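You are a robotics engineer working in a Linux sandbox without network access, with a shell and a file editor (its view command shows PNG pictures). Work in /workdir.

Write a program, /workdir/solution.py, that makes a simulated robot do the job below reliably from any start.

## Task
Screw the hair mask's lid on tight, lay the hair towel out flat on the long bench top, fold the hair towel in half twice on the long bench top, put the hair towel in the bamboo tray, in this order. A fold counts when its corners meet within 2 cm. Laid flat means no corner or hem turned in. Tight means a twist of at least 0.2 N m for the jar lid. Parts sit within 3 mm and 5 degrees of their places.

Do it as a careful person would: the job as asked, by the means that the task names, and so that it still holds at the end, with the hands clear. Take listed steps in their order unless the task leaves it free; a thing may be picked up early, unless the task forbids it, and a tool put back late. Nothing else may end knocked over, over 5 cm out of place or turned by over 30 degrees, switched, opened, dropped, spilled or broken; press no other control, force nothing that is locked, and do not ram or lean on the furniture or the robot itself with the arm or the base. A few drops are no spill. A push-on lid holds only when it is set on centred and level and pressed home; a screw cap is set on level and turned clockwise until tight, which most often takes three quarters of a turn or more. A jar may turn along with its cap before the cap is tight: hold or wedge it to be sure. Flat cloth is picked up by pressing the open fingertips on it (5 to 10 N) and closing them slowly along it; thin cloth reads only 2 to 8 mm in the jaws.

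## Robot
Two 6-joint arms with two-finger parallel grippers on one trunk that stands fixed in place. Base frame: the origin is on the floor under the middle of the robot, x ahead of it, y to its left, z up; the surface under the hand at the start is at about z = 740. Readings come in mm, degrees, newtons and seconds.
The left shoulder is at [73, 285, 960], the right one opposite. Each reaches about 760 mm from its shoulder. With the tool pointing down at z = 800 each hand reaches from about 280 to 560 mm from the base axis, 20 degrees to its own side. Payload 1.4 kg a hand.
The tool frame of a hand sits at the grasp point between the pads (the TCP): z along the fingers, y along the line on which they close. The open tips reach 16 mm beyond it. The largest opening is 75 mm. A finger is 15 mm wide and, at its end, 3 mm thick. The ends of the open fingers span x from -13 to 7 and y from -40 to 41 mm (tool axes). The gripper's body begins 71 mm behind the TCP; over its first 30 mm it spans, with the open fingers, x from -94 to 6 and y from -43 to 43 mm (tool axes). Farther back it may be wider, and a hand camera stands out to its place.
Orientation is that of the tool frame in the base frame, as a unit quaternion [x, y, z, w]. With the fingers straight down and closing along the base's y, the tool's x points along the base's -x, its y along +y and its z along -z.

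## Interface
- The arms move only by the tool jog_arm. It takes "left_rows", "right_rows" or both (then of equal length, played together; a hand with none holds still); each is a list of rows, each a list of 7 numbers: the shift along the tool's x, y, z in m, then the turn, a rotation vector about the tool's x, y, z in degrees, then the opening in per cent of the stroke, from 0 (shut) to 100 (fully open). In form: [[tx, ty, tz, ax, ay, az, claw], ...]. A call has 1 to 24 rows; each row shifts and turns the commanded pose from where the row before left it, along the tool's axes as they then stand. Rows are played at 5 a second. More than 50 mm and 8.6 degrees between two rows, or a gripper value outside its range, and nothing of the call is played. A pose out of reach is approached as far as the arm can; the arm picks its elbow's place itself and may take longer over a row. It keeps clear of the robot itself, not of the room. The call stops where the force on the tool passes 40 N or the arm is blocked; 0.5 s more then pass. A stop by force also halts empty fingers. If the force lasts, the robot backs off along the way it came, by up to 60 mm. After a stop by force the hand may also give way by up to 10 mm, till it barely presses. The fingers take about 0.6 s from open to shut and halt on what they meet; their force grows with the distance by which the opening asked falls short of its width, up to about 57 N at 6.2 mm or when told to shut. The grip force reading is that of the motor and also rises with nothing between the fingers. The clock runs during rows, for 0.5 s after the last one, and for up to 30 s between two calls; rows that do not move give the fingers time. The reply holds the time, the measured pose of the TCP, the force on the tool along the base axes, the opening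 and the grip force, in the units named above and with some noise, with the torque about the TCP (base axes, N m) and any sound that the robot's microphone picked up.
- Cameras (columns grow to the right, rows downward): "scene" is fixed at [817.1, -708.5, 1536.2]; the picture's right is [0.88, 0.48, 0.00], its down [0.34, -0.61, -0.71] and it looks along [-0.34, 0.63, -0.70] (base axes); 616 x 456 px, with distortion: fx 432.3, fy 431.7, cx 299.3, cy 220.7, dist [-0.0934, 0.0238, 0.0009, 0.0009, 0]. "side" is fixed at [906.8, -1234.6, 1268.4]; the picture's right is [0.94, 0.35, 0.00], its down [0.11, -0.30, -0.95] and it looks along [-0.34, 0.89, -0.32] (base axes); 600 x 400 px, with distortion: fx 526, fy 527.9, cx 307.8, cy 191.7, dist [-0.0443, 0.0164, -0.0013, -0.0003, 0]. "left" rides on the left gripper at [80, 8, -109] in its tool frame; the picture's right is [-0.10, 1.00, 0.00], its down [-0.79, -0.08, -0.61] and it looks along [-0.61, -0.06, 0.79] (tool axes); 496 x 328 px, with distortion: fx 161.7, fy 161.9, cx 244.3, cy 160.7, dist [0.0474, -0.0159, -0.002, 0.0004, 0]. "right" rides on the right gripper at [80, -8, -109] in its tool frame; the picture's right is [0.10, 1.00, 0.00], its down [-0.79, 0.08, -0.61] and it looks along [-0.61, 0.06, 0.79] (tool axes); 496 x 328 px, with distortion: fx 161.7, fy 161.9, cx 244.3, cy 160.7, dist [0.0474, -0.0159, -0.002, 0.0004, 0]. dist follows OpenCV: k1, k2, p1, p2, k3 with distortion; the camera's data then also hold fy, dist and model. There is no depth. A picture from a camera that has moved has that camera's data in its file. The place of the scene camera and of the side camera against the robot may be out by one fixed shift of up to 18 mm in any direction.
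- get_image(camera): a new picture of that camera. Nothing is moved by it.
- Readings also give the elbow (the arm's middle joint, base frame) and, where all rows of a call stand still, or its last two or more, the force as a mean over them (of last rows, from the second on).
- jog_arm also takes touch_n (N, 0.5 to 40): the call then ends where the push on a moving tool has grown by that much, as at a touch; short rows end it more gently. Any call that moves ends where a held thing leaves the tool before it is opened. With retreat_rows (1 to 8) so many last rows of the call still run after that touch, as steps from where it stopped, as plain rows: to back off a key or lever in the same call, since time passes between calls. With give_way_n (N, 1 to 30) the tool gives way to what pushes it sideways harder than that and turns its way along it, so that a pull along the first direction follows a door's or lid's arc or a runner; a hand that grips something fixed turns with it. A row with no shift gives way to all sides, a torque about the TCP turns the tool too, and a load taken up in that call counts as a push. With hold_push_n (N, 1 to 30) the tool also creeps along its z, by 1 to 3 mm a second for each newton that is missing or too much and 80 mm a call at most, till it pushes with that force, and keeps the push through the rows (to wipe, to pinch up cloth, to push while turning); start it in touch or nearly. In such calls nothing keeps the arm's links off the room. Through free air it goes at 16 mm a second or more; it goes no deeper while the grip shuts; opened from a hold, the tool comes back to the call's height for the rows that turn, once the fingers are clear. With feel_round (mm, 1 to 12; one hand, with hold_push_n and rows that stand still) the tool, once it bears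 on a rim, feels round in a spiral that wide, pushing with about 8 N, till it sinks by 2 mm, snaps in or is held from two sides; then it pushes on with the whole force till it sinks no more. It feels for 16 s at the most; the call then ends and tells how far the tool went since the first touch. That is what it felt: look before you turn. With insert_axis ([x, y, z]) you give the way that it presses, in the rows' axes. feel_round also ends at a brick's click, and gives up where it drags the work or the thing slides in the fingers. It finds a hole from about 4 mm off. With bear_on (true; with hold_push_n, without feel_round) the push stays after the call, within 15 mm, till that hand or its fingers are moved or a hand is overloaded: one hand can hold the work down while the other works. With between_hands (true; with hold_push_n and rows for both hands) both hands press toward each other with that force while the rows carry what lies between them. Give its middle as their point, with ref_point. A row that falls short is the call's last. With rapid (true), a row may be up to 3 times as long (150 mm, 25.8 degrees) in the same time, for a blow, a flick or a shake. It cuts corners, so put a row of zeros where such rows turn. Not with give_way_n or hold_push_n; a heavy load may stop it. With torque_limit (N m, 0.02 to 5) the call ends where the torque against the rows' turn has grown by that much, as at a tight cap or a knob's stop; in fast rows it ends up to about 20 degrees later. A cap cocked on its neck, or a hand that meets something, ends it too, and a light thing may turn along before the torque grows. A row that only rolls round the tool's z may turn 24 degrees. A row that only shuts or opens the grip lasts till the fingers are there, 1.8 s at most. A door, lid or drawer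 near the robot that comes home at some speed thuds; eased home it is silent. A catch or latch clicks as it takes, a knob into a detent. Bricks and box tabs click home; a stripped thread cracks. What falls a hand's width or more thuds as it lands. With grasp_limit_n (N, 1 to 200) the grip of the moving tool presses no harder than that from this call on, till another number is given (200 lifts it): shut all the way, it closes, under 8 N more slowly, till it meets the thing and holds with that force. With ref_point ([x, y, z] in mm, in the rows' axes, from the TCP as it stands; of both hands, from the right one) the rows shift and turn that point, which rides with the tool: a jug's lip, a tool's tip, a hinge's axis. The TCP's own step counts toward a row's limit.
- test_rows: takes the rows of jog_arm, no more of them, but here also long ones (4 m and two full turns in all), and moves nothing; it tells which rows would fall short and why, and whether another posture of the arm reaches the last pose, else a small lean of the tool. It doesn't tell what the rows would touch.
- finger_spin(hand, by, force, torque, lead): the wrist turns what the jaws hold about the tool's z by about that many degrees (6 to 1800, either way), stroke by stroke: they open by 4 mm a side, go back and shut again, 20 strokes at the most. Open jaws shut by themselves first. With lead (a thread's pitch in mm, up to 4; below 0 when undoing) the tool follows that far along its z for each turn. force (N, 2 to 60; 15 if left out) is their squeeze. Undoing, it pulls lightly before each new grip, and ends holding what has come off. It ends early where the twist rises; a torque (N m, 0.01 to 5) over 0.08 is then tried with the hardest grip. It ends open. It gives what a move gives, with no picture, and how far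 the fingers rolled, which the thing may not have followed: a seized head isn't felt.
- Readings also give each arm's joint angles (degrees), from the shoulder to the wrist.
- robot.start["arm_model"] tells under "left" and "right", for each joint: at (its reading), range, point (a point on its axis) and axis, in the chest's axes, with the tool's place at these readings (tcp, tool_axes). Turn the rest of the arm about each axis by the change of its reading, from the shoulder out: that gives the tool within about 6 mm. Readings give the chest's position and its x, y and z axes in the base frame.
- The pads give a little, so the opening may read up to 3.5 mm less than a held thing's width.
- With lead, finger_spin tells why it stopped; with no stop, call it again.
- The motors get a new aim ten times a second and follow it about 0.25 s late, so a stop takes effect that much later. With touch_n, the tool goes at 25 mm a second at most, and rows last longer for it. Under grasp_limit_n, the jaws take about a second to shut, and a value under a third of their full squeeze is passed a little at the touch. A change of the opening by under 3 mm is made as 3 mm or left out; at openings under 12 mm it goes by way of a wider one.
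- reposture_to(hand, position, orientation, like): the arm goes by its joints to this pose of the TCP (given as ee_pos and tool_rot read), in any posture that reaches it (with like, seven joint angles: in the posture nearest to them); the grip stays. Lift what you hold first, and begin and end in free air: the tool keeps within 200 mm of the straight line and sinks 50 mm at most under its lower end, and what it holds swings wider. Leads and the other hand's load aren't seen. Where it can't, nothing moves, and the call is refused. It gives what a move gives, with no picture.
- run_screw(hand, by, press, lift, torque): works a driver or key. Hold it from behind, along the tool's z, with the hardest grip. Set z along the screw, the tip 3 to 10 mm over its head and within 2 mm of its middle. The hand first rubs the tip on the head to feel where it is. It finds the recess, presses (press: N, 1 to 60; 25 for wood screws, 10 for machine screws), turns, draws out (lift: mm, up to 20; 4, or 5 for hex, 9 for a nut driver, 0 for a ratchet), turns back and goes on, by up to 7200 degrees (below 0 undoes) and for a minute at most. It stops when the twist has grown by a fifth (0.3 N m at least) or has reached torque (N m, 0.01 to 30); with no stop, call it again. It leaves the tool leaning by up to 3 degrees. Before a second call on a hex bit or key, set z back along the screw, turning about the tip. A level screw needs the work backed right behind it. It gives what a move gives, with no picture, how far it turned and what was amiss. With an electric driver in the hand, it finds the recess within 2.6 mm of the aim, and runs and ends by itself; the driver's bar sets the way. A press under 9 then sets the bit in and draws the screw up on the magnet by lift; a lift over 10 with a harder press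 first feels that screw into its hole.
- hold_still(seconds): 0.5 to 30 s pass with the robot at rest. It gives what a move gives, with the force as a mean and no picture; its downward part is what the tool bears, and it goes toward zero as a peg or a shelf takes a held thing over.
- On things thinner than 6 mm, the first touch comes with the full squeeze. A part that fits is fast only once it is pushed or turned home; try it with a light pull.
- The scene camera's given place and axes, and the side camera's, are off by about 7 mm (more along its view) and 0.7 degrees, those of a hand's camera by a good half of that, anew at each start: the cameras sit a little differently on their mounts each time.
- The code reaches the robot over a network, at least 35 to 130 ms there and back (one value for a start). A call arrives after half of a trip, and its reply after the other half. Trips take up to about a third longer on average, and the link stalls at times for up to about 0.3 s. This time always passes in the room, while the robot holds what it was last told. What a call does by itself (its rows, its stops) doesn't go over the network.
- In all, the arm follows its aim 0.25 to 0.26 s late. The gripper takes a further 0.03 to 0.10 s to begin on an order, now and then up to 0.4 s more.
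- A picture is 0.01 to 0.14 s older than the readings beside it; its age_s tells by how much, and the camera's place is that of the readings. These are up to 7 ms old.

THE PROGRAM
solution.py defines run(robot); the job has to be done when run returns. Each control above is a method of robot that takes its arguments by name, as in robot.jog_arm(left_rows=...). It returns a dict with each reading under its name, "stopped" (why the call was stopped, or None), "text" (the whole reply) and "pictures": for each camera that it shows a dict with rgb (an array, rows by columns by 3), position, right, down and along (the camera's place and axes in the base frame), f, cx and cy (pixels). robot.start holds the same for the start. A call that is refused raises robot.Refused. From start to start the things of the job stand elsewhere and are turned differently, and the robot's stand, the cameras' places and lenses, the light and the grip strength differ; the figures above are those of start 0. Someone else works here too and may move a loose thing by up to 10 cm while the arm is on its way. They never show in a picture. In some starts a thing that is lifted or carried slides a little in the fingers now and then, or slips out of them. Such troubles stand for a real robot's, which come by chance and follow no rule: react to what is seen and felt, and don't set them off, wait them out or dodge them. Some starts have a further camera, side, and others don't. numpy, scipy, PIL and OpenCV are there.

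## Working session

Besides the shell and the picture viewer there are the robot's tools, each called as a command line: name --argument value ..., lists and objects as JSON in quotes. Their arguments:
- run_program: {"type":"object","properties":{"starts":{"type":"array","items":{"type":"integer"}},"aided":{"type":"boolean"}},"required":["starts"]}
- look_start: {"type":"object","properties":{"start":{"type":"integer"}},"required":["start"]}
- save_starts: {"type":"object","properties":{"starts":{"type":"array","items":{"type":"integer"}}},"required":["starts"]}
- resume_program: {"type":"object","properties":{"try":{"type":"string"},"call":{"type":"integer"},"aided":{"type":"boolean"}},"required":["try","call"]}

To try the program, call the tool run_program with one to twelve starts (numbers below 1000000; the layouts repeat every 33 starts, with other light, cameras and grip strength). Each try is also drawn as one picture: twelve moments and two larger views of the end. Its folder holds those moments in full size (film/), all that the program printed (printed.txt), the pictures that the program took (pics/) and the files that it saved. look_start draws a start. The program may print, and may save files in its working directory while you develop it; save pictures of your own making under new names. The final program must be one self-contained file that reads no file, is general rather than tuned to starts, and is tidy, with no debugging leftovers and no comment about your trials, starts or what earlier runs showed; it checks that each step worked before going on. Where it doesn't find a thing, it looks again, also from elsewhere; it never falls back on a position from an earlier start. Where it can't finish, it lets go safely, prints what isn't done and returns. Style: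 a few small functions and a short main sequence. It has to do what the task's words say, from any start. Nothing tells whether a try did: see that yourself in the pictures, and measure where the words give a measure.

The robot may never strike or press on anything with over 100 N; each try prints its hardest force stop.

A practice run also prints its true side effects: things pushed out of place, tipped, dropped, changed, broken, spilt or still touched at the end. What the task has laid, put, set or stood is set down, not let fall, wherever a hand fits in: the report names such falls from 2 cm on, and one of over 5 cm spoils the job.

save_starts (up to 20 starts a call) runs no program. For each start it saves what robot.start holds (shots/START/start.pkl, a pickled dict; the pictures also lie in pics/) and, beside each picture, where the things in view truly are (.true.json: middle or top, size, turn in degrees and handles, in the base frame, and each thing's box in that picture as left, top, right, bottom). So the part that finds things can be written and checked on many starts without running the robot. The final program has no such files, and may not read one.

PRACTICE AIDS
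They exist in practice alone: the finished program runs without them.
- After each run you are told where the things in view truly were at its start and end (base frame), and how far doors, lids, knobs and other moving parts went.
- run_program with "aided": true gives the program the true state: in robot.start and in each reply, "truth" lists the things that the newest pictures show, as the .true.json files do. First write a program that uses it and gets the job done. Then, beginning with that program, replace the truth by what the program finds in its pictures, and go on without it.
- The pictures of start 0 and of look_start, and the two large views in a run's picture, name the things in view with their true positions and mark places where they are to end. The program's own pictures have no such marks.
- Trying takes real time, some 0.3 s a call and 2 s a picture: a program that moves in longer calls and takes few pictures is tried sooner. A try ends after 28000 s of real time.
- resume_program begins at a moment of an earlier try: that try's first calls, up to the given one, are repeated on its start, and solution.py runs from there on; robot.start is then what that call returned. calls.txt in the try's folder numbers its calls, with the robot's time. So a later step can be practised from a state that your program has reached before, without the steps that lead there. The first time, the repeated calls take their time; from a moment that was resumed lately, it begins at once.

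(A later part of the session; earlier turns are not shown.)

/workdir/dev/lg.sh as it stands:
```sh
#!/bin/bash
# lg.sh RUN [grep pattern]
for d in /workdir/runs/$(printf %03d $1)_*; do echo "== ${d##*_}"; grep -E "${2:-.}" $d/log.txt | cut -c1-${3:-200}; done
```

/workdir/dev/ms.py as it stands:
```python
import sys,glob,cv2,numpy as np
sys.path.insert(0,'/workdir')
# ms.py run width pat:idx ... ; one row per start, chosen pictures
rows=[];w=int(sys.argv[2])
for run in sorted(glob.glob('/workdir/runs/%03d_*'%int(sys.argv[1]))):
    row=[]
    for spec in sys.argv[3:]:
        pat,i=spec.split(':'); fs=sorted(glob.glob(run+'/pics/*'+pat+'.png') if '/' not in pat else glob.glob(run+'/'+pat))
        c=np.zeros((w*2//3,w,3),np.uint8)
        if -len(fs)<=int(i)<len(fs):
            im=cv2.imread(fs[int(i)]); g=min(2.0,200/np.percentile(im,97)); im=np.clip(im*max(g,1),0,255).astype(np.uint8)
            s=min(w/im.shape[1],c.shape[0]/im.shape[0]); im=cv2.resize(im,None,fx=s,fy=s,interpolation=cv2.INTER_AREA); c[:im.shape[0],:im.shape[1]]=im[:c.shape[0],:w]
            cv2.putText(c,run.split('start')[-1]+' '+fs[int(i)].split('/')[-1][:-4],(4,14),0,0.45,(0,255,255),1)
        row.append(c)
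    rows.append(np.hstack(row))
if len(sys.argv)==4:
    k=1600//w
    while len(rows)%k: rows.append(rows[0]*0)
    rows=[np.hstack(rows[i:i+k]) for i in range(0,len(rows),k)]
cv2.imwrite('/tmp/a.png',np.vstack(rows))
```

run_program --starts '[6,7,10,20]' --aided true

```text
start 6: the program ran to its end; ended at 187 s after 139 calls; force stops 0; side effects: none; picture: runs/018_start6/film.png
truly, at the start (base frame, mm): hair mask jar middle [367.0, -255.0, 772.0], turned 108.0 degrees; jar lid middle [429.0, -374.0, 752.0], turned 3.0 degrees; hair towel middle [578.0, -392.0, 758.0], its own corners [[571.0, -257.0, 744.0], [678.0, -325.0, 743.0], [705.0, -454.0, 758.0], [491.0, -472.0, 744.0]], 36% lying open; long bench top top [635.0, 85.0, 740.0], turned -90.0 degrees; towel basket top [437.0, 258.0, 745.0], turned -87.0 degrees; jar board middle [345.0, -330.0, 744.0], turned -54.0 degrees; bamboo tray middle [437.0, 258.0, 755.0], turned -87.0 degrees
truly, at the end (base frame, mm): hair mask jar middle [388.0, -136.0, 768.0], turned -159.0 degrees; jar lid middle [388.0, -136.0, 792.0], turned -41.0 degrees; hair towel middle [578.0, -392.0, 758.0], its own corners [[571.0, -257.0, 744.0], [678.0, -325.0, 743.0], [705.0, -454.0, 757.0], [491.0, -472.0, 744.0]], 36% lying open; long bench top top [635.0, 85.0, 740.0], turned -90.0 degrees; towel basket top [437.0, 258.0, 745.0], turned -87.0 degrees; jar board middle [345.0, -330.0, 744.0], turned -54.0 degrees; bamboo tray middle [437.0, 258.0, 755.0], turned -87.0 degrees

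start 7: the program ran to its end; ended at 201 s after 135 calls; force stops 0; side effects: none; picture: runs/018_start7/film.png
truly, at the start (base frame, mm): hair mask jar middle [389.0, -421.0, 773.0], turned -7.0 degrees; jar lid middle [499.0, -373.0, 751.0], turned 109.0 degrees; hair towel middle [638.0, -408.0, 761.0], its own corners [[611.0, -291.0, 743.0], [724.0, -343.0, 743.0], [709.0, -355.0, 757.0], [580.0, -502.0, 743.0]], 27% lying open; long bench top top [685.0, 85.0, 740.0], turned -90.0 degrees; towel basket top [492.0, 235.0, 745.0], turned -90.0 degrees; jar board middle [412.0, -355.0, 744.0], turned -58.0 degrees; bamboo tray middle [492.0, 235.0, 755.0], turned -90.0 degrees
truly, at the end (base frame, mm): hair mask jar middle [381.0, -136.0, 768.0], turned 130.0 degrees; jar lid middle [381.0, -136.0, 792.0], turned 46.0 degrees; hair towel middle [638.0, -408.0, 761.0], its own corners [[611.0, -291.0, 743.0], [724.0, -343.0, 743.0], [709.0, -355.0, 757.0], [580.0, -502.0, 743.0]], 27% lying open; long bench top top [685.0, 85.0, 740.0], turned -90.0 degrees; towel basket top [492.0, 235.0, 745.0], turned -90.0 degrees; jar board middle [409.0, -353.0, 744.0], turned -59.0 degrees; bamboo tray middle [492.0, 235.0, 755.0], turned -90.0 degrees

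start 10: the program ran to its end; ended at 297 s after 210 calls; force stops 0; side effects: none; picture: runs/018_start10/film.png
truly, at the start (base frame, mm): hair mask jar middle [414.0, 65.0, 776.0], turned -121.0 degrees; jar lid middle [377.0, -88.0, 747.0], turned 45.0 degrees; hair towel middle [666.0, 90.0, 762.0], its own corners [[552.0, 134.0, 743.0], [663.0, 196.0, 743.0], [671.0, 181.0, 752.0], [705.0, -10.0, 743.0]], 27% lying open; long bench top top [353.0, 474.0, 740.0], turned -45.0 degrees; towel basket top [97.0, 501.0, 745.0], turned -38.0 degrees; jar board middle [431.0, -1.0, 744.0], turned -47.0 degrees; bamboo tray middle [97.0, 501.0, 755.0], turned -38.0 degrees
truly, at the end (base frame, mm): hair mask jar middle [263.0, 38.0, 768.0], turned -159.0 degrees; jar lid middle [327.0, 98.0, 747.0], turned -80.0 degrees; hair towel middle [666.0, 90.0, 762.0], its own corners [[552.0, 134.0, 743.0], [663.0, 196.0, 743.0], [671.0, 181.0, 752.0], [705.0, -10.0, 743.0]], 27% lying open; long bench top top [353.0, 474.0, 740.0], turned -45.0 degrees; towel basket top [97.0, 501.0, 745.0], turned -38.0 degrees; jar board middle [431.0, -1.0, 744.0], turned -47.0 degrees; bamboo tray middle [97.0, 501.0, 755.0], turned -38.0 degrees

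start 20: the program ran to its end; ended at 186 s after 119 calls; force stops 0; side effects: none; picture: runs/018_start20/film.png
truly, at the start (base frame, mm): hair mask jar middle [508.0, -315.0, 768.0], turned 44.0 degrees; jar lid middle [423.0, -421.0, 747.0], turned -12.0 degrees; hair towel middle [628.0, -422.0, 758.0], its own corners [[577.0, -303.0, 743.0], [701.0, -337.0, 743.0], [751.0, -413.0, 758.0], [574.0, -522.0, 743.0]], 35% lying open; long bench top top [685.0, 135.0, 740.0], turned -90.0 degrees; towel basket top [514.0, 314.0, 745.0], turned -96.0 degrees; jar board middle [379.0, -276.0, 744.0], turned -89.0 degrees
truly, at the end (base frame, mm): hair mask jar middle [388.0, -107.0, 768.0], turned 173.0 degrees; jar lid middle [388.0, -107.0, 792.0], turned -44.0 degrees; hair towel middle [628.0, -422.0, 758.0], its own corners [[577.0, -303.0, 743.0], [701.0, -337.0, 743.0], [751.0, -413.0, 758.0], [574.0, -522.0, 743.0]], 35% lying open; long bench top top [685.0, 135.0, 740.0], turned -90.0 degrees; towel basket top [514.0, 314.0, 745.0], turned -96.0 degrees; jar board middle [379.0, -276.0, 744.0], turned -89.0 degrees; bamboo tray middle [514.0, 314.0, 755.0], turned -96.0 degrees
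```

```bash
cd /workdir; dev/lg.sh 18 'lay|over|laid|clamp|grip |press|back|turn|open|again|up |held|left|tight|more|end|TEXT|STOP|NOTE|rror|Trouble' 165 | sed -E 's/ +/ /g; s/tip \[[^]]*\] roll/roll/2; s/\.0 / /g' | head -140
```

```text
== start10
 TEXT 48 right hand out of reach, approached as far as the arm can: row 6 (row 6: the arm would meet the other arm; short by 6 mm and 1 degrees)
lay: jar [290.7 25. 740. ] [-4.3 6. ] lid [ 2.1 -1.4 -2.5] [-4.4 5.2]
lay: jar [290.8 25.2 740. ] [-4.2 6.2] lid [ 2.5 -1.5 -2.5] [-4.2 5.9]
 TEXT 61 right hand out of reach, approached as far as the arm can: row 1 (row 1: the arm would meet the other arm; short by 4 mm and 1 degrees)
lay: jar [291. 25.3 740. ] [-4. 6.3] lid [ 2.2 -1.3 -2.5] [-4.5 5.2]
 TEXT 67 right hand out of reach, approached as far as the arm can: row 1 (row 1: the arm would meet the other arm; short by 7 mm and 1 degrees)
lay: jar [290.5 25.1 740. ] [-4.5 6.1] lid [ 1.6 -2.1 -2.5] [-4.5 5.3]
 TEXT 73 right hand out of reach, approached as far as the arm can: row 1 (row 1: the arm would meet the other arm; short by 4 mm and 1 degrees)
lay: jar [290.8 25.2 740. ] [-4.2 6.2] lid [ 2.3 -1.8 -2.5] [-3.9 5.7]
 TEXT 79 right hand out of reach, approached as far as the arm can: row 1 (row 1: the arm would meet the other arm; short by 6 mm and 1 degrees)
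lay: jar [290.7 26. 740. ] [-4.3 7. ] lid [ 1.9 -1.4 -2.5] [-4.6 5.9]
 TEXT 85 right hand out of reach, approached as far as the arm can: row 1 (row 1: the arm would meet the other arm; short by 8 mm and 1 degrees)
lay: jar [291.9 25.5 740. ] [-3.1 6.5] lid [ 2.2 -1.9 -2.5] [-3.5 5.2]
 TEXT 91 right hand out of reach, approached as far as the arm can: row 1 (row 1: the arm would meet the other arm; short by 9 mm and 2 degrees)
lay: jar [291.6 25.8 740. ] [-3.4 6.8] lid [ 1.9 -1.8 -2.5] [-3.5 5.5]
over [100] lid-jar [ 0. 4. 41.] tilts 3 0 yaws 66 -33 jar-tip [ 6.1 -13.4] tip [288.9 32.4 66.6] roll -0 Tz -0.02 gap 57 
laid [103] lid-jar [ 14. 78. -21.] tilts 180 0 yaws -91 -33 jar-tip [ 5.3 -15.8] tip [289.7 34.8 54.7] roll 0.1 Tz 0.01 gap 74.9 
clamp [110] lid-jar [ 16. 77. -21.] tilts 180 0 yaws -91 -33 jar-tip [ 1.8 -16. ] tip [291.2 36. 32.5] roll 0.1 Tz -0.02 gap 74.6 
clamp [117] lid-jar [ 11. 73. -21.] tilts 180 0 yaws -91 -30 jar-tip [ 8.9 -14.3] tip [289.1 38.3 32.8] roll 90.3 Tz 0.04 gap 74.9 
clamp [124] lid-jar [ 13. 73. -21.] tilts 180 0 yaws -91 -31 jar-tip [ 6.2 -13.6] tip [289.8 37.6 32.8] roll 44.5 Tz 0.02 gap 74.9 
clamp [131] lid-jar [ 15. 72. -21.] tilts 180 0 yaws -91 -31 jar-tip [ 4.4 -12. ] tip [289.6 37. 33.6] roll -0.8 Tz 0.01 gap 74.9 
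grip [137] lid-jar [ 14. 72. -21.] tilts 180 0 yaws -91 -31 jar-tip [ 5. -10.6] tip [290. 35.6 54.6] roll -0.3 Tz 0.00 gap 49 
press [139] lid-jar [ 14. 72. -21.] tilts 180 0 yaws -91 -31 jar-tip [ 4.9 -10.3] tip [290.1 35.3 53. ] roll -0.3 Tz 0.00 gap 49 
back [140] lid-jar [ 15. 70. -22.] tilts 180 3 yaws -91 69 jar-tip [ 4.4 -9.3] tip [289.6 36.3 56.4] roll 93.9 Tz -0.11 gap 49 
turn [141] lid-jar [ 1. 89. -22.] tilts 180 2 yaws -91 1 jar-tip [ 7.1 -12.6] tip [300.9 20.6 53.3] roll 30.3 Tz 0.11 gap 49 
turn [142] lid-jar [ 7. 85. -21.] tilts 180 0 yaws -91 -69 jar-tip [ 2.8 -9.1] tip [299.2 21.1 52.8] roll -34.8 Tz 0.08 gap 49 
turn [143] lid-jar [ -7. 92. -23.] tilts 180 4 yaws -91 -138 jar-tip [ 6.9 -10.1] tip [309.1 15.1 54.9] roll -99.8 Tz 0.15 gap 49 
open [145] lid-jar [ 6. 77. -21.] tilts 180 0 yaws -91 -137 jar-tip [ 4.1 -10.3] tip [298.9 30.3 55.9] roll -100.7 Tz 0.03 gap 74.9 
again [153] lid-jar [ 6. 76. -21.] tilts 180 0 yaws -91 -137 jar-tip [ 15. -15.3] tip [288. 36.3 49.9] roll 94.7 Tz -0.02 gap 49 
turn [154] lid-jar [ -7. 94. -22.] tilts 180 2 yaws -91 154 jar-tip [ 6.8 -20.8] tip [309.2 23.8 50.3] roll 31.1 Tz 0.15 gap 49 
turn [155] lid-jar [ 4. 94. -21.] tilts 180 1 yaws -91 83 jar-tip [ -3.4 -13.2] tip [308.4 16.2 50.3] roll -33.8 Tz 0.14 gap 49 
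turn [156] lid-jar [ 6. 89. -22.] tilts 180 4 yaws -91 14 jar-tip [ 0.2 -3.4] tip [302.8 11.4 51.3] roll -99.5 Tz 0.17 gap 49 
 TEXT 165 left hand out of reach, approached as far as the arm can: row 2 (row 2: the arm would meet the other arm; short by 13 mm and 4 degrees)
up [169] lid-jar [ 12. 74. -36.] tilts 180 1 yaws -91 14 jar-tip [ 4.4 -5.1] tip [292.6 28.1 68.4] roll 10.2 Tz -0.06 gap 49.3 
 TEXT 171 left hand out of reach, approached as far as the arm can: row 2 (row 2: the arm would meet the other arm; short by 13 mm and 1 degrees)
 TEXT 172 left hand out of reach, approached as far as the arm can: row 1 (row 1: the arm would meet the other arm; short by 14 mm and 2 degrees)
held [176] lid-jar [ 11. 73. -37.] tilts 180 1 yaws -91 14 jar-tip [ 5.2 -4.5] tip [292.8 28.5 68.9] roll 10.3 Tz -0.04 gap 49.3 
left 0 [ -46.7 -180.7 -140.7] [1.3 0.6 0.9]
tight True [180] lid-jar [ 16. 74. -25.] tilts 180 5 yaws -91 -109 jar-tip [ 6.5 -12.8] tip [286.5 35.8 57.6] roll -107 Tz 0.04 gap 49.3 [0.1 0. 0. ]
tight True [185] lid-jar [ 16. 71. -21.] tilts 180 0 yaws -91 -109 jar-tip [ 3.3 -13.9] tip [289.7 39.9 60.6] roll -106.7 Tz 0.04 gap 0 [0.5 0.1 0. ]
tight True [190] lid-jar [ 5. 79. -21.] tilts 180 0 yaws -91 -107 jar-tip [ 13.9 -23.5] tip [290.1 41.5 59.9] roll -107 Tz 0.08 gap 0 [0. 0. 0.]
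tight True [195] lid-jar [ 12. 81. -21.] tilts 180 0 yaws -91 -105 jar-tip [ 5.2 -27.1] tip [291.8 43.1 60.1] roll -106.8 Tz 0.08 gap 0 [ 0.1 0.4 -0.2]
more 6.9 [199] lid-jar [ 25. 86. -21.] tilts 180 0 yaws -91 -104 jar-tip [ -9.5 -34.8] tip [293.5 45.8 64.2] roll 6.5 Tz 0.06 gap 0 [0. 0.3 0.3]
more 3.9 [200] lid-jar [ 25. 86. -21.] tilts 180 0 yaws -91 -104 jar-tip [-10. -34.4] tip [294. 45.4 64.6] roll 3.7 Tz 0.01 gap 0 [0.1 0. 0. ]
more 0.9 [201] lid-jar [ 25. 86. -21.] tilts 180 0 yaws -91 -104 jar-tip [-11. -35.5] tip [295. 46.5 63.9] roll 0.5 Tz 0.07 gap 0 [0.3 0. 0.4]
 TEXT 205 left hand out of reach, approached as far as the arm can: row 5 (row 5: joint 4 at its end (1 is at the shoulder); short by 11 mm and 2 degrees)
 TEXT 206 right hand out of reach, approached as far as the arm can: row 8 (row 8: the arm would meet the robot's body; short by 19 mm and 2 degrees)
 TEXT 210 right hand out of reach, approached as far as the arm can: row 1 (row 1: the arm would meet the robot's body; short by 23 mm and 1 degrees)
end [210] lid-jar [ 64. 60. -21.] tilts 180 90 yaws -80 -159 jar-tip [ 1.7 -60.1] tip [261.3 98.1 9.7] roll 6.4 Tz 0.03 gap 73.9 
== start20
lay: jar [380.1 -97.8 740. ] [-11.9 3.2] lid [-0.7 1.6 -2.5] [-11.9 2.8]
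over [51] lid-jar [-2. -1. 40.] tilts 1 0 yaws 39 77 jar-tip [12.2 -0.7] tip [ 379.8 -100.3 66.1] roll -0 Tz -0.07 gap 56.4 
laid [54] lid-jar [ 0. 0. 29.] tilts 0 0 yaws 39 77 jar-tip [12.2 -2. ] tip [ 379.8 -100. 51. ] roll 0.1 Tz 0.01 gap 74.5 
clamp [57] lid-jar [ 0. 0. 29.] tilts 0 0 yaws 39 78 jar-tip [12.3 -1.4] tip [380.7 -99.6 31.6] roll 0 Tz -0.02 gap 75 
clamp [64] lid-jar [ 0. 0. 29.] tilts 0 0 yaws 42 81 jar-tip [ 5.1 -5. ] tip [ 379.9 -101. 31. ] roll 90.2 Tz 0.00 gap 75 
clamp [67] lid-jar [ 0. 0. 29.] tilts 0 0 yaws 42 81 jar-tip [ 6.3 -7.1] tip [380.7 -99.9 30.4] roll 44.8 Tz -0.03 gap 75 
clamp [70] lid-jar [ 0. 0. 29.] tilts 0 0 yaws 42 81 jar-tip [ 5. -6.3] tip [381. -99.7 31.7] roll -0.4 Tz -0.01 gap 75 
grip [73] lid-jar [ 0. 0. 29.] tilts 0 0 yaws 42 81 jar-tip [ 6.1 -6.7] tip [380.9 -99.3 53.5] roll 0.2 Tz 0.00 gap 56.8 
press [75] lid-jar [ 0. 0. 29.] tilts 0 0 yaws 42 81 jar-tip [ 5.8 -7. ] tip [381.2 -99. 50.9] roll 0.2 Tz 0.00 gap 56.8 
back [76] lid-jar [ 0. 0. 29.] tilts 0 0 yaws 143 179 jar-tip [ 6.9 -9.7] tip [385.1 -94.3 53.5] roll 95 Tz -0.13 gap 56.8 
turn [77] lid-jar [-1. 0. 28.] tilts 0 0 yaws 75 176 jar-tip [ 7.4 -7.3] tip [384.6 -97.7 50. ] roll 30.4 Tz 0.10 gap 56.8 
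turn [78] lid-jar [ 0. 0. 28.] tilts 0 0 yaws 3 167 jar-tip [ 5.7 -5.6] tip [ 384.3 -102.4 49.4] roll -34.4 Tz 0.10 gap 56.8 
turn [79] lid-jar [ 0. 0. 28.] tilts 1 1 yaws -65 167 jar-tip [ 5.8 -5.8] tip [ 383.2 -103.2 51. ] roll -99.7 Tz 0.06 gap 56.8 
open [81] lid-jar [ 0. 0. 27.] tilts 0 0 yaws -65 167 jar-tip [ 6.9 -8.5] tip [381.1 -98.5 53.1] roll -100.7 Tz 0.02 gap 74.8 
again [86] lid-jar [ 0. 0. 27.] tilts 0 0 yaws -65 166 jar-tip [ 8.5 -9. ] tip [ 377.5 -100. 48.5] roll 94.8 Tz 0.01 gap 57 
turn [87] lid-jar [ 0. 0. 27.] tilts 1 1 yaws -133 164 jar-tip [ 6.2 -7.9] tip [ 377.8 -101.1 46.2] roll 30.3 Tz 0.06 gap 57 
turn [88] lid-jar [ 0. 1. 26.] tilts 2 2 yaws 156 153 jar-tip [ 4.4 -6.7] tip [ 375.6 -102.3 46.9] roll -34.4 Tz 0.13 gap 57 
turn [89] lid-jar [ 1. 1. 26.] tilts 3 3 yaws 88 143 jar-tip [ 3.5 -5.2] tip [ 373.5 -100.8 47.9] roll -99.4 Tz 0.08 gap 57 
up [95] lid-jar [ 0. 0. 26.] tilts 0 0 yaws 85 140 jar-tip [ 1.7 -5.9] tip [ 350.3 -150.1 203.5] roll 9.8 Tz 0.06 gap 56.4 
held [99] lid-jar [ 0. 0. 25.] tilts 0 0 yaws 85 140 jar-tip [ 1.7 -5.4] tip [ 349.3 -150.6 204.3] roll 9.8 Tz 0.07 gap 56.4 
left 55.3 [-3.6 1.6 14.6] [-2. 1.4 1.4]
tight True [103] lid-jar [ 0. 1. 25.] tilts 2 2 yaws -38 140 jar-tip [ 2.8 -2.8] tip [ 350.2 -151.2 200.5] roll -105 Tz 0.13 gap 56.4 [-1.2 0.9 -0.5]
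 STOP 107 stopped in row 10 (right hand): the torque grew by the amount asked; the commanded pose is now the measured on
tight False [107] lid-jar [-1. 1. 25.] tilts 2 2 yaws -72 139 jar-tip [ 4.7 -4.4] tip [ 347.3 -149.6 200. ] roll -20.3 Tz -0.08 gap 56.4 [ 0.4 -0.1 0.7]
more -23.3 [108] lid-jar [ 0. 0. 25.] tilts 2 2 yaws -72 139 jar-tip [ 3.1 -3.1] tip [ 347.9 -150.9 200.6] roll -21 Tz 0.33 gap 56.4 [-0.1 1.3 -2. ]
more -26.3 [109] lid-jar [-1. 0. 24.] tilts 2 2 yaws -75 138 jar-tip [ 3.5 -3.4] tip [ 346.5 -151.6 201. ] roll -23.7 Tz 0.39 gap 56.4 [ 0.1 0.4 -2.6]
more -29.3 [110] lid-jar [ 0. 1. 24.] tilts 2 2 yaws -79 138 jar-tip [ 3. -4.2] tip [ 346. -151.8 200.9] roll -26.8 Tz 0.38 gap 56.4 [-0.5 0.5 -3.2]
end [119] lid-jar [ 0. 0. 24.] tilts 0 0 yaws -44 173 jar-tip [ 6.9 -7.4] tip [381.1 -99.6 95.3] roll 0.7 Tz -0.01 gap 74.8 
== start6
lay: jar [ 379.3 -131.2 740. ] [-5.7 5.8] lid [-1.6 1.3 1.5] [-4.1 6.1]
over [64] lid-jar [ 1. 0. 43.] tilts 10 0 yaws 44 106 jar-tip [ 1.4 -6.4] tip [ 383.6 -130.6 64. ] roll 0.2 Tz -0.06 gap 57 
laid [67] lid-jar [ 0. 0. 29.] tilts 0 0 yaws 43 106 jar-tip [ 5.8 -2.9] tip [ 379.2 -134.1 45.9] roll 0.2 Tz 0.00 gap 74.9 
clamp [70] lid-jar [ 0. 0. 29.] tilts 0 0 yaws 44 106 jar-tip [ 3.7 -5.4] tip [ 381.3 -132.6 30.8] roll 0.2 Tz 0.03 gap 74.9 
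clamp [75] lid-jar [ 0. 0. 29.] tilts 0 0 yaws 44 106 jar-tip [ 1.2 -8.5] tip [ 382.8 -129.5 34.5] roll 89.8 Tz -0.01 gap 74.9 
clamp [78] lid-jar [ 0. 0. 29.] tilts 0 0 yaws 44 106 jar-tip [ 2.8 -7.4] tip [ 382.2 -130.6 31.6] roll 44.6 Tz -0.06 gap 74.9 
clamp [81] lid-jar [ 0. 0. 29.] tilts 0 0 yaws 44 107 jar-tip [ 3. -5.8] tip [ 382. -131.2 31.8] roll 0.1 Tz 0.04 gap 74.9 
grip [87] lid-jar [ 0. 0. 29.] tilts 0 0 yaws 44 106 jar-tip [ 3.1 -6.5] tip [ 381.9 -131.5 52.4] roll -0.3 Tz 0.00 gap 57 
press [89] lid-jar [ 0. 0. 29.] tilts 0 0 yaws 44 106 jar-tip [ 3.1 -6.5] tip [ 381.9 -131.5 50.3] roll -0.3 Tz 0.01 gap 57 
back [90] lid-jar [ 0. 0. 29.] tilts 0 0 yaws 146 -155 jar-tip [ 2.2 -7.9] tip [ 383.8 -129.1 53.1] roll 94.5 Tz -0.13 gap 57 
turn [91] lid-jar [ 0. 0. 28.] tilts 0 0 yaws 79 -156 jar-tip [ 3.2 -6.8] tip [ 382.8 -130.2 49.9] roll 30.3 Tz 0.08 gap 57 
turn [92] lid-jar [ 0. 0. 28.] tilts 0 0 yaws 6 -156 jar-tip [ 2.3 -4.5] tip [ 383.7 -132.5 49.8] roll -34.6 Tz 0.09 gap 57 
turn [93] lid-jar [-1. 0. 27.] tilts 1 0 yaws -62 -159 jar-tip [ 3.8 -6.2] tip [ 382.2 -131.8 49.8] roll -100.2 Tz 0.09 gap 57 
open [95] lid-jar [ 0. 0. 27.] tilts 0 0 yaws -62 -159 jar-tip [ 2.9 -8.1] tip [ 383.1 -130.9 52.1] roll -100.2 Tz 0.02 gap 74.9 
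again [100] lid-jar [ 0. 0. 27.] tilts 0 0 yaws -62 -159 jar-tip [ 3.7 -7.7] tip [ 381.3 -131.3 49.2] roll 95.4 Tz -0.06 gap 57 
turn [101] lid-jar [ 0. 0. 27.] tilts 0 0 yaws -130 -160 jar-tip [ 3.5 -6.6] tip [ 380.5 -132.4 47.4] roll 30.3 Tz 0.09 gap 57 
turn [102] lid-jar [ 0. 0. 26.] tilts 1 1 yaws 158 -164 jar-tip [ 3.3 -5.2] tip [ 379.7 -132.8 47.1] roll -34.8 Tz 0.08 gap 57 
turn [103] lid-jar [ 1. 0. 26.] tilts 1 0 yaws 91 -168 jar-tip [ 2.6 -6.8] tip [ 378.4 -130.2 47.3] roll -99.7 Tz 0.09 gap 57 
up [112] lid-jar [ 0. 0. 26.] tilts 0 0 yaws 91 -168 jar-tip [ 0.9 -8. ] tip [ 350.1 -149. 203.4] roll 9.9 Tz -0.03 gap 56.6 
held [119] lid-jar [ 0. 0. 25.] tilts 2 2 yaws 91 -166 jar-tip [ 2.3 -7.7] tip [ 354.7 -147.3 202.9] roll 10.1 Tz -0.01 gap 56.6 
left 53.4 [ 6.5 3.3 12.7] [ 1.7 -1.8 0.4]
tight True [123] lid-jar [ 0. 0. 24.] tilts 2 2 yaws -31 -166 jar-tip [ 2.1 -2.1] tip [ 352.9 -151.9 200.7] roll -103.9 Tz 0.27 gap 56.6 [-0.7 0.2 -1.8]
 STOP 127 stopped in row 5 (right hand): the torque grew by the amount asked; the commanded pose is now the measured one
tight False [127] lid-jar [ 0. 0. 25.] tilts 1 1 yaws -42 -166 jar-tip [ 7.7 -2.9] tip [ 348.3 -151.1 201.2] roll -0.5 Tz -0.02 gap 56.6 [ 0. -0.2 0.3]
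more -3.5 [128] lid-jar [ 0. 0. 24.] tilts 0 0 yaws -43 -167 jar-tip [ 6.7 -2.1] tip [ 348.3 -151.9 201.7] roll -1.2 Tz 0.44 gap 56.6 [ 1. 1.1 -2.7]
more -6.5 [129] lid-jar [ 0. 1. 24.] tilts 0 0 yaws -46 -167 jar-tip [ 7.2 -3. ] tip [ 347.8 -152. 201.6] roll -4 Tz 0.41 gap 56.6 [-0.3 0.9 -2.3]
more -9.5 [130] lid-jar [ 0. 0. 24.] tilts 0 0 yaws -49 -167 jar-tip [ 7.6 -3. ] tip [ 347.4 -152. 201.6] roll -7 Tz 0.46 gap 56.6 [-0.9 0.2 -2.7]
end [139] lid-jar [ 0. 0. 24.] tilts 0 0 yaws -41 -159 jar-tip [ 8.8 -6.6] tip [ 379.2 -129.4 94.2] roll 0.4 Tz -0.06 gap 74.6 
== start7
lay: jar [ 379.1 -128.2 740. ] [-2.9 1.8] lid [ 1.1 0.6 -1.3] [0.8 2.1]
lay: jar [ 379.1 -127.4 740. ] [-2.9 2.6] lid [ 1.5 1. -1.3] [0.8 3.3]
over [61] lid-jar [-4. -1. 46.] tilts 9 0 yaws 136 39 jar-tip [ 5.3 -2.3] tip [ 376.7 -127.7 65.5] roll -0 Tz 0.03 gap 57.1 
laid [64] lid-jar [-5. -1. 31.] tilts 17 0 yaws 135 39 jar-tip [ 7.1 -1.5] tip [ 374.9 -128.5 51.9] roll -0.2 Tz 0.03 gap 75.1 
clamp [69] lid-jar [ 0. 0. 29.] tilts 0 0 yaws 135 39 jar-tip [-0.3 -2.8] tip [ 381.3 -127.2 36.9] roll 0.5 Tz -0.01 gap 75.1 
clamp [73] lid-jar [ 0. 0. 29.] tilts 0 0 yaws 135 38 jar-tip [ 2.8 -2.7] tip [ 376.2 -129.3 32.8] roll 90.4 Tz 0.02 gap 75.1 
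clamp [77] lid-jar [ 0. 0. 29.] tilts 0 0 yaws 135 38 jar-tip [ 1.5 -4.4] tip [ 379.5 -127.6 30.8] roll 45.4 Tz -0.02 gap 74.5 
clamp [81] lid-jar [ 0. 0. 29.] tilts 0 0 yaws 134 38 jar-tip [ 2.8 -1. ] tip [ 377.2 -129. 32.4] roll -0.2 Tz 0.01 gap 74.8 
grip [87] lid-jar [ 0. 0. 29.] tilts 0 0 yaws 134 38 jar-tip [ 2.7 -3. ] tip [ 377.3 -128. 52.5] roll -0 Tz 0.00 gap 56.8 
press [89] lid-jar [ 0. 0. 29.] tilts 0 0 yaws 134 38 jar-tip [ 2.7 -3.4] tip [ 377.3 -127.6 51.2] roll -0 Tz 0.08 gap 56.8 
back [90] lid-jar [ 0. 0. 29.] tilts 0 0 yaws -124 136 jar-tip [ 1.6 -3.1] tip [ 378.4 -123.9 52.5] roll 94.7 Tz -0.06 gap 56.8 
turn [91] lid-jar [ 0. 0. 28.] tilts 0 0 yaws 168 134 jar-tip [ 2.5 -1.6] tip [ 377.5 -126.4 50.3] roll 30.3 Tz 0.12 gap 56.8 
turn [92] lid-jar [ 0. 0. 28.] tilts 1 1 yaws 96 131 jar-tip [ 1.9 -0.6] tip [ 378.1 -128.4 50.8] roll -34.8 Tz 0.12 gap 56.8 
turn [93] lid-jar [-1. -1. 27.] tilts 2 2 yaws 28 126 jar-tip [ 2.7 -2. ] tip [ 377.3 -129. 50.6] roll -99.9 Tz 0.08 gap 56.8 
open [95] lid-jar [ 0. 0. 27.] tilts 0 0 yaws 28 126 jar-tip [ 1.7 -4.2] tip [ 375.3 -128.8 52.4] roll -100 Tz -0.02 gap 74.8 
again [101] lid-jar [ 0. 0. 27.] tilts 0 0 yaws 29 127 jar-tip [ 2.9 -3.9] tip [ 376.1 -127.1 50.5] roll 95.3 Tz 0.05 gap 56.4 
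turn [102] lid-jar [ 0. 0. 27.] tilts 1 1 yaws -39 126 jar-tip [ 2.2 -3. ] tip [ 375.8 -128. 49.9] roll 30.4 Tz 0.11 gap 56.4 
turn [103] lid-jar [ 0. 1. 26.] tilts 1 1 yaws -111 124 jar-tip [ 0.6 -2.2] tip [ 376.4 -129.8 50.2] roll -34.4 Tz 0.10 gap 56.4 
turn [104] lid-jar [ 0. 1. 26.] tilts 0 0 yaws -179 116 jar-tip [ 2.1 -3.1] tip [ 372.9 -128.9 49.4] roll -99.4 Tz 0.10 gap 56.4 
up [110] lid-jar [ 0. 0. 25.] tilts 0 0 yaws 180 115 jar-tip [ 0.4 -1.6] tip [ 349.6 -150.4 202.8] roll 10.2 Tz 0.03 gap 56.8 
held [115] lid-jar [ 0. 0. 25.] tilts 0 1 yaws 180 115 jar-tip [-0.2 -1.9] tip [ 349.2 -151.1 203.5] roll 10.1 Tz 0.03 gap 56.8 
left 54.7 [-5.3 3.7 17.5] [-0.3 -0.7 0. ]
tight True [119] lid-jar [ 0. 0. 24.] tilts 1 1 yaws 57 115 jar-tip [ 0.3 -1.6] tip [ 347.7 -151.4 201.3] roll -104.3 Tz 0.14 gap 56.8 [-1.2 -1.5 -0.5]
 STOP 123 stopped in row 7 (right hand): the torque grew by the amount asked; the commanded pose is now the measured one
tight False [123] lid-jar [ 0. 0. 24.] tilts 1 1 yaws 37 114 jar-tip [-0.6 -1.9] tip [ 346.6 -152.1 201.4] roll -7.4 Tz -0.06 gap 56.8 [-0.4 -0.4 0.3]
more -10.4 [124] lid-jar [ 1. 0. 24.] tilts 1 1 yaws 37 114 jar-tip [-2.5 -1.5] tip [ 347.5 -152.5 201.2] roll -8.1 Tz 0.40 gap 56.8 [-0.6 1. -2.4]
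more -13.4 [125] lid-jar [ 1. 0. 24.] tilts 1 1 yaws 34 114 jar-tip [-2.4 -1.5] tip [ 347.4 -152.5 201.6] roll -10.8 Tz 0.44 gap 56.8 [-0.3 1.1 -2.7]
more -16.4 [126] lid-jar [ 1. 0. 24.] tilts 1 1 yaws 30 114 jar-tip [-2.5 -1.4] tip [ 347.5 -152.6 201.7] roll -13.6 Tz 0.41 gap 56.8 [-0.6 1. -2.6]
end [135] lid-jar [ 0. 0. 24.] tilts 0 0 yaws 46 130 jar-tip [ 1.5 -4.8] tip [ 379.5 -131.2 95.3] roll 0.5 Tz 0.01 gap 74.8 
```

```bash
cd /workdir; sed -n '46,49p;163,167p;203,210p' runs/018_start10/calls.txt | tr '\n' ';'; python3 dev/ms.py 18 400 left:-2 left:-1 scene:-1 right:-2
```

```text
46 61.0 s jog_arm;47 62.0 s jog_arm;48 63.9 s jog_arm;49 64.7 s jog_arm;163 201.6 s jog_arm;164 203.8 s jog_arm;165 204.8 s jog_arm;166 205.7 s jog_arm;167 206.5 s jog_arm;203 286.4 s jog_arm;204 287.7 s jog_arm;205 289.4 s jog_arm;206 291.6 s jog_arm;207 292.9 s jog_arm;208 293.9 s jog_arm;209 295.9 s jog_arm;210 296.8 s jog_arm;
```

View /tmp/a.png

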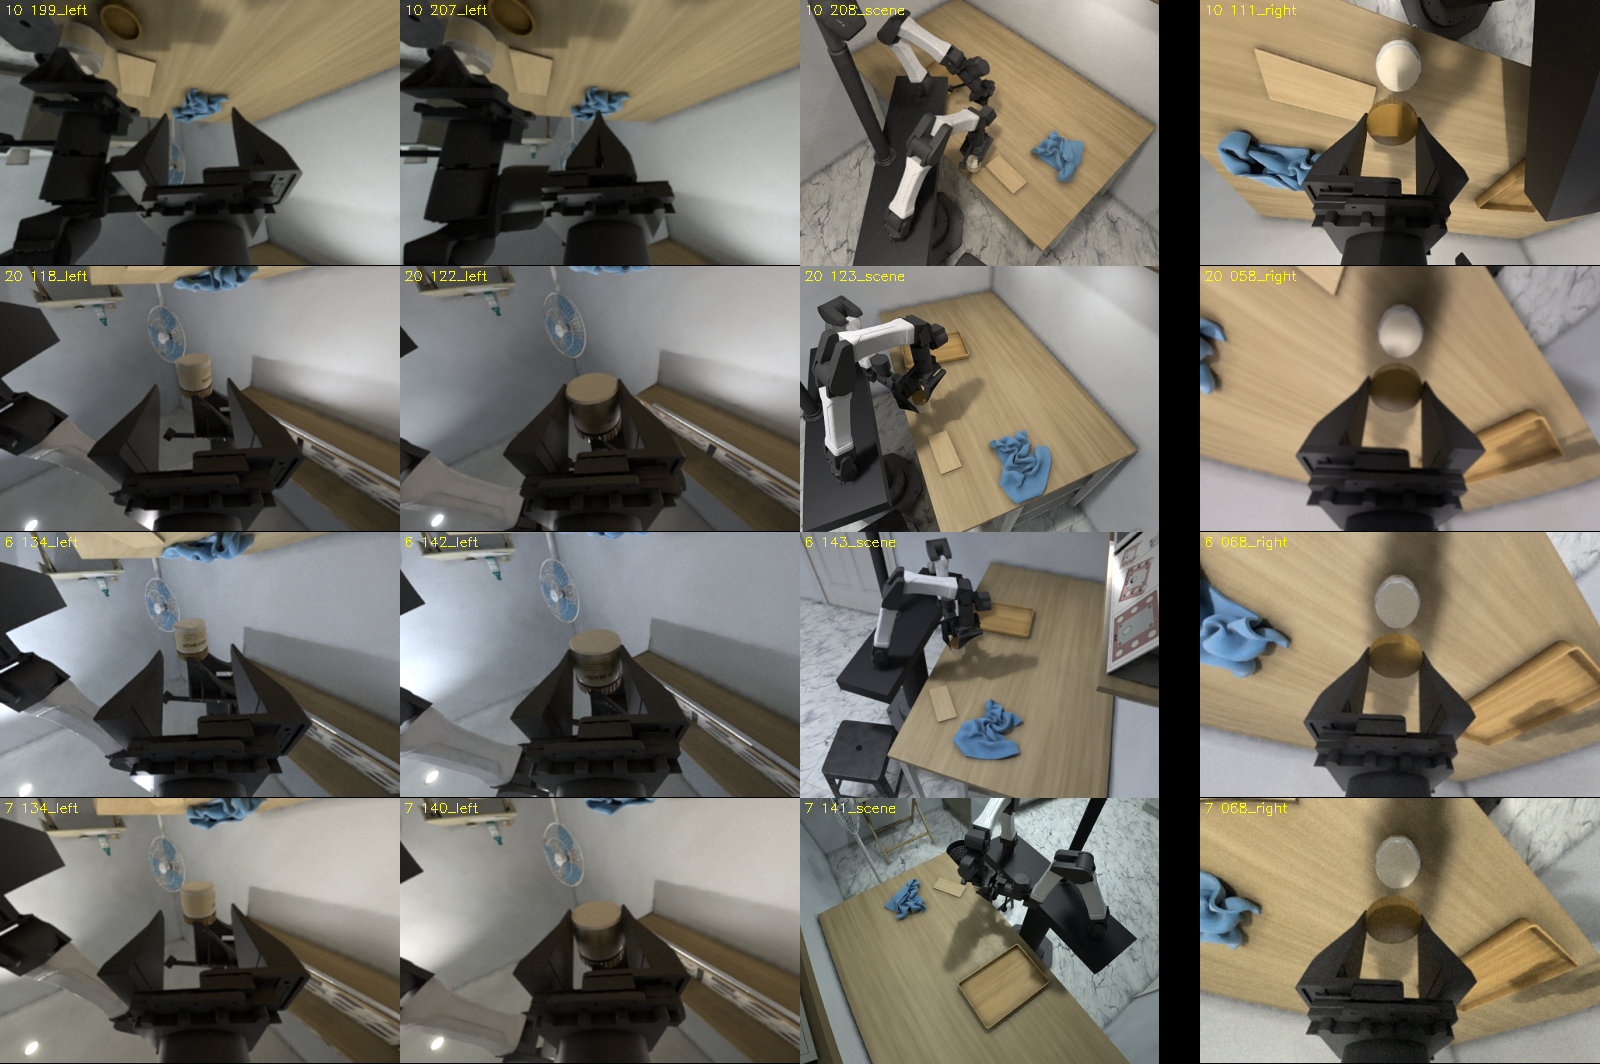

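```bash
cd /workdir; python3 dev/ms.py 14 400 right:1 side:-1 right:-1 scene:-1; dev/lg.sh 14 'towel|take|pinch' 150
```

```text
== start1
start [0 t0 r0] towel (497,-207,3) (612,-244,3) (656,-294,31) (501,-436,3) 0.31 top 52.0
pinch [('right', 7.6)]
mid [7 t21 r45] towel (550,-22,548) (525,10,445) (614,-18,169) (569,-55,215) 0.11 top 599.0
take 2 left 5.4 [ 22.8   4.3 -20.9] hang [ 60.1 175.3 434.3 389.7]
diag [14 t38 r98] towel (597,-276,260) (689,-207,139) (600,152,286) (579,0,92) 0.23 top 291.0
flaps [16 t43 r110] towel (406,-281,54) (576,-198,9) (416,154,74) (541,-23,3) 0.45 top 80.0
let go [18 t46 r120] towel (388,-236,63) (575,-182,6) (416,158,74) (545,-8,3) 0.51 top 79.0
pinch [('right', 3.8)]
edge [26 t61 r159] towel (598,-301,71) (655,-290,273) (600,126,321) (575,126,102) 0.17 top 324.0
laid [28 t67 r170] towel (602,-307,3) (444,-291,13) (410,128,50) (587,131,3) 0.81 top 54.0
flat [30 t78 r185] towel (599,-307,3) (445,-289,24) (347,124,28) (588,131,3) 0.84 top 31.0
== start15
start [0 t0 r0] towel (561,-298,3) (685,-320,3) (686,-334,22) (594,-508,3) 0.28 top 60.0
pinch [('right', 2.9)]
mid [7 t18 r32] towel (559,-24,549) (592,-32,520) (601,-38,257) (557,-113,276) 0.11 top 658.0
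take 2 left 4.8 [15.1  2.4  2.8] hang [ 56.1  88.1 346.3 329.9]
diag [14 t35 r71] towel (607,-289,209) (606,-145,322) (621,130,279) (641,8,120) 0.24 top 349.0
flaps [16 t40 r82] towel (416,-314,3) (453,-148,53) (430,127,57) (544,45,3) 0.37 top 86.0
let go [18 t43 r90] towel (417,-312,3) (451,-98,14) (425,142,52) (552,93,3) 0.51 top 81.0
pinch [('right', 3.8)]
edge [26 t54 r120] towel (583,-273,62) (673,-201,190) (609,48,325) (559,57,134) 0.18 top 360.0
laid [28 t60 r132] towel (586,-356,19) (537,-228,14) (424,46,60) (575,48,3) 0.56 top 83.0
flat [30 t66 r140] towel (546,-339,21) (525,-203,14) (398,124,9) (593,76,3) 0.61 top 38.0
== start24
start [0 t0 r0] towel (585,-290,3) (708,-310,3) (716,-327,30) (608,-523,3) 0.3 top 54.0
pinch [('right', 3.9)]
mid [7 t18 r39] towel (553,-41,535) (593,1,364) (611,-28,162) (525,-28,255) 0.11 top 601.0
take 2 left 2.0 [ 26.1   5.1 -40.5] hang [ 67.9 243.9 435.8 350.3]
diag [14 t31 r72] towel (590,-276,216) (580,-57,299) (591,156,301) (565,-6,107) 0.22 top 316.0
flaps [16 t36 r84] towel (370,-269,19) (393,-60,84) (419,154,96) (513,21,5) 0.32 top 122.0
let go [18 t39 r92] towel (359,-258,3) (380,-8,31) (415,161,93) (512,51,5) 0.37 top 119.0
pinch [('right', 0.0)]
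edge [26 t52 r126] towel (411,-3,3) (575,-66,70) (593,140,332) (587,68,115) 0.17 top 347.0
laid [28 t57 r139] towel (403,-28,3) (580,-72,19) (410,147,66) (552,65,55) 0.23 top 91.0
flat [30 t63 r146] towel (402,-29,4) (581,-72,19) (314,140,6) (554,65,55) 0.27 top 55.0
== start28
start [0 t0 r0] towel (472,-268,3) (599,-265,3) (665,-326,13) (523,-480,3) 0.29 top 59.0
pinch [('right', 4.4)]
mid [7 t21 r41] towel (562,-72,552) (557,9,374) (592,8,178) (502,-81,276) 0.11 top 612.0
take 2 left 2.6 [10.5  3.5 12.2] hang [ 60.9 233.6 429.7 335.9]
diag [14 t33 r67] towel (622,-306,215) (639,-191,80) (626,139,269) (612,-30,82) 0.14 top 293.0
flaps [16 t38 r78] towel (417,-321,8) (583,-199,8) (428,141,42) (584,-21,5) 0.46 top 71.0
let go [18 t41 r85] towel (400,-327,36) (579,-191,9) (425,147,41) (588,-16,5) 0.6 top 69.0
pinch [('right', 0.0)]
edge [26 t50 r109] towel (382,-322,3) (581,-185,8) (464,147,98) (599,3,5) 0.58 top 124.0
laid [29 t58 r125] towel (374,-108,3) (638,-134,8) (421,126,13) (616,9,28) 0.39 top 48.0
flat [31 t69 r139] towel (374,-108,3) (638,-134,8) (402,137,19) (617,10,28) 0.4 top 40.0
```

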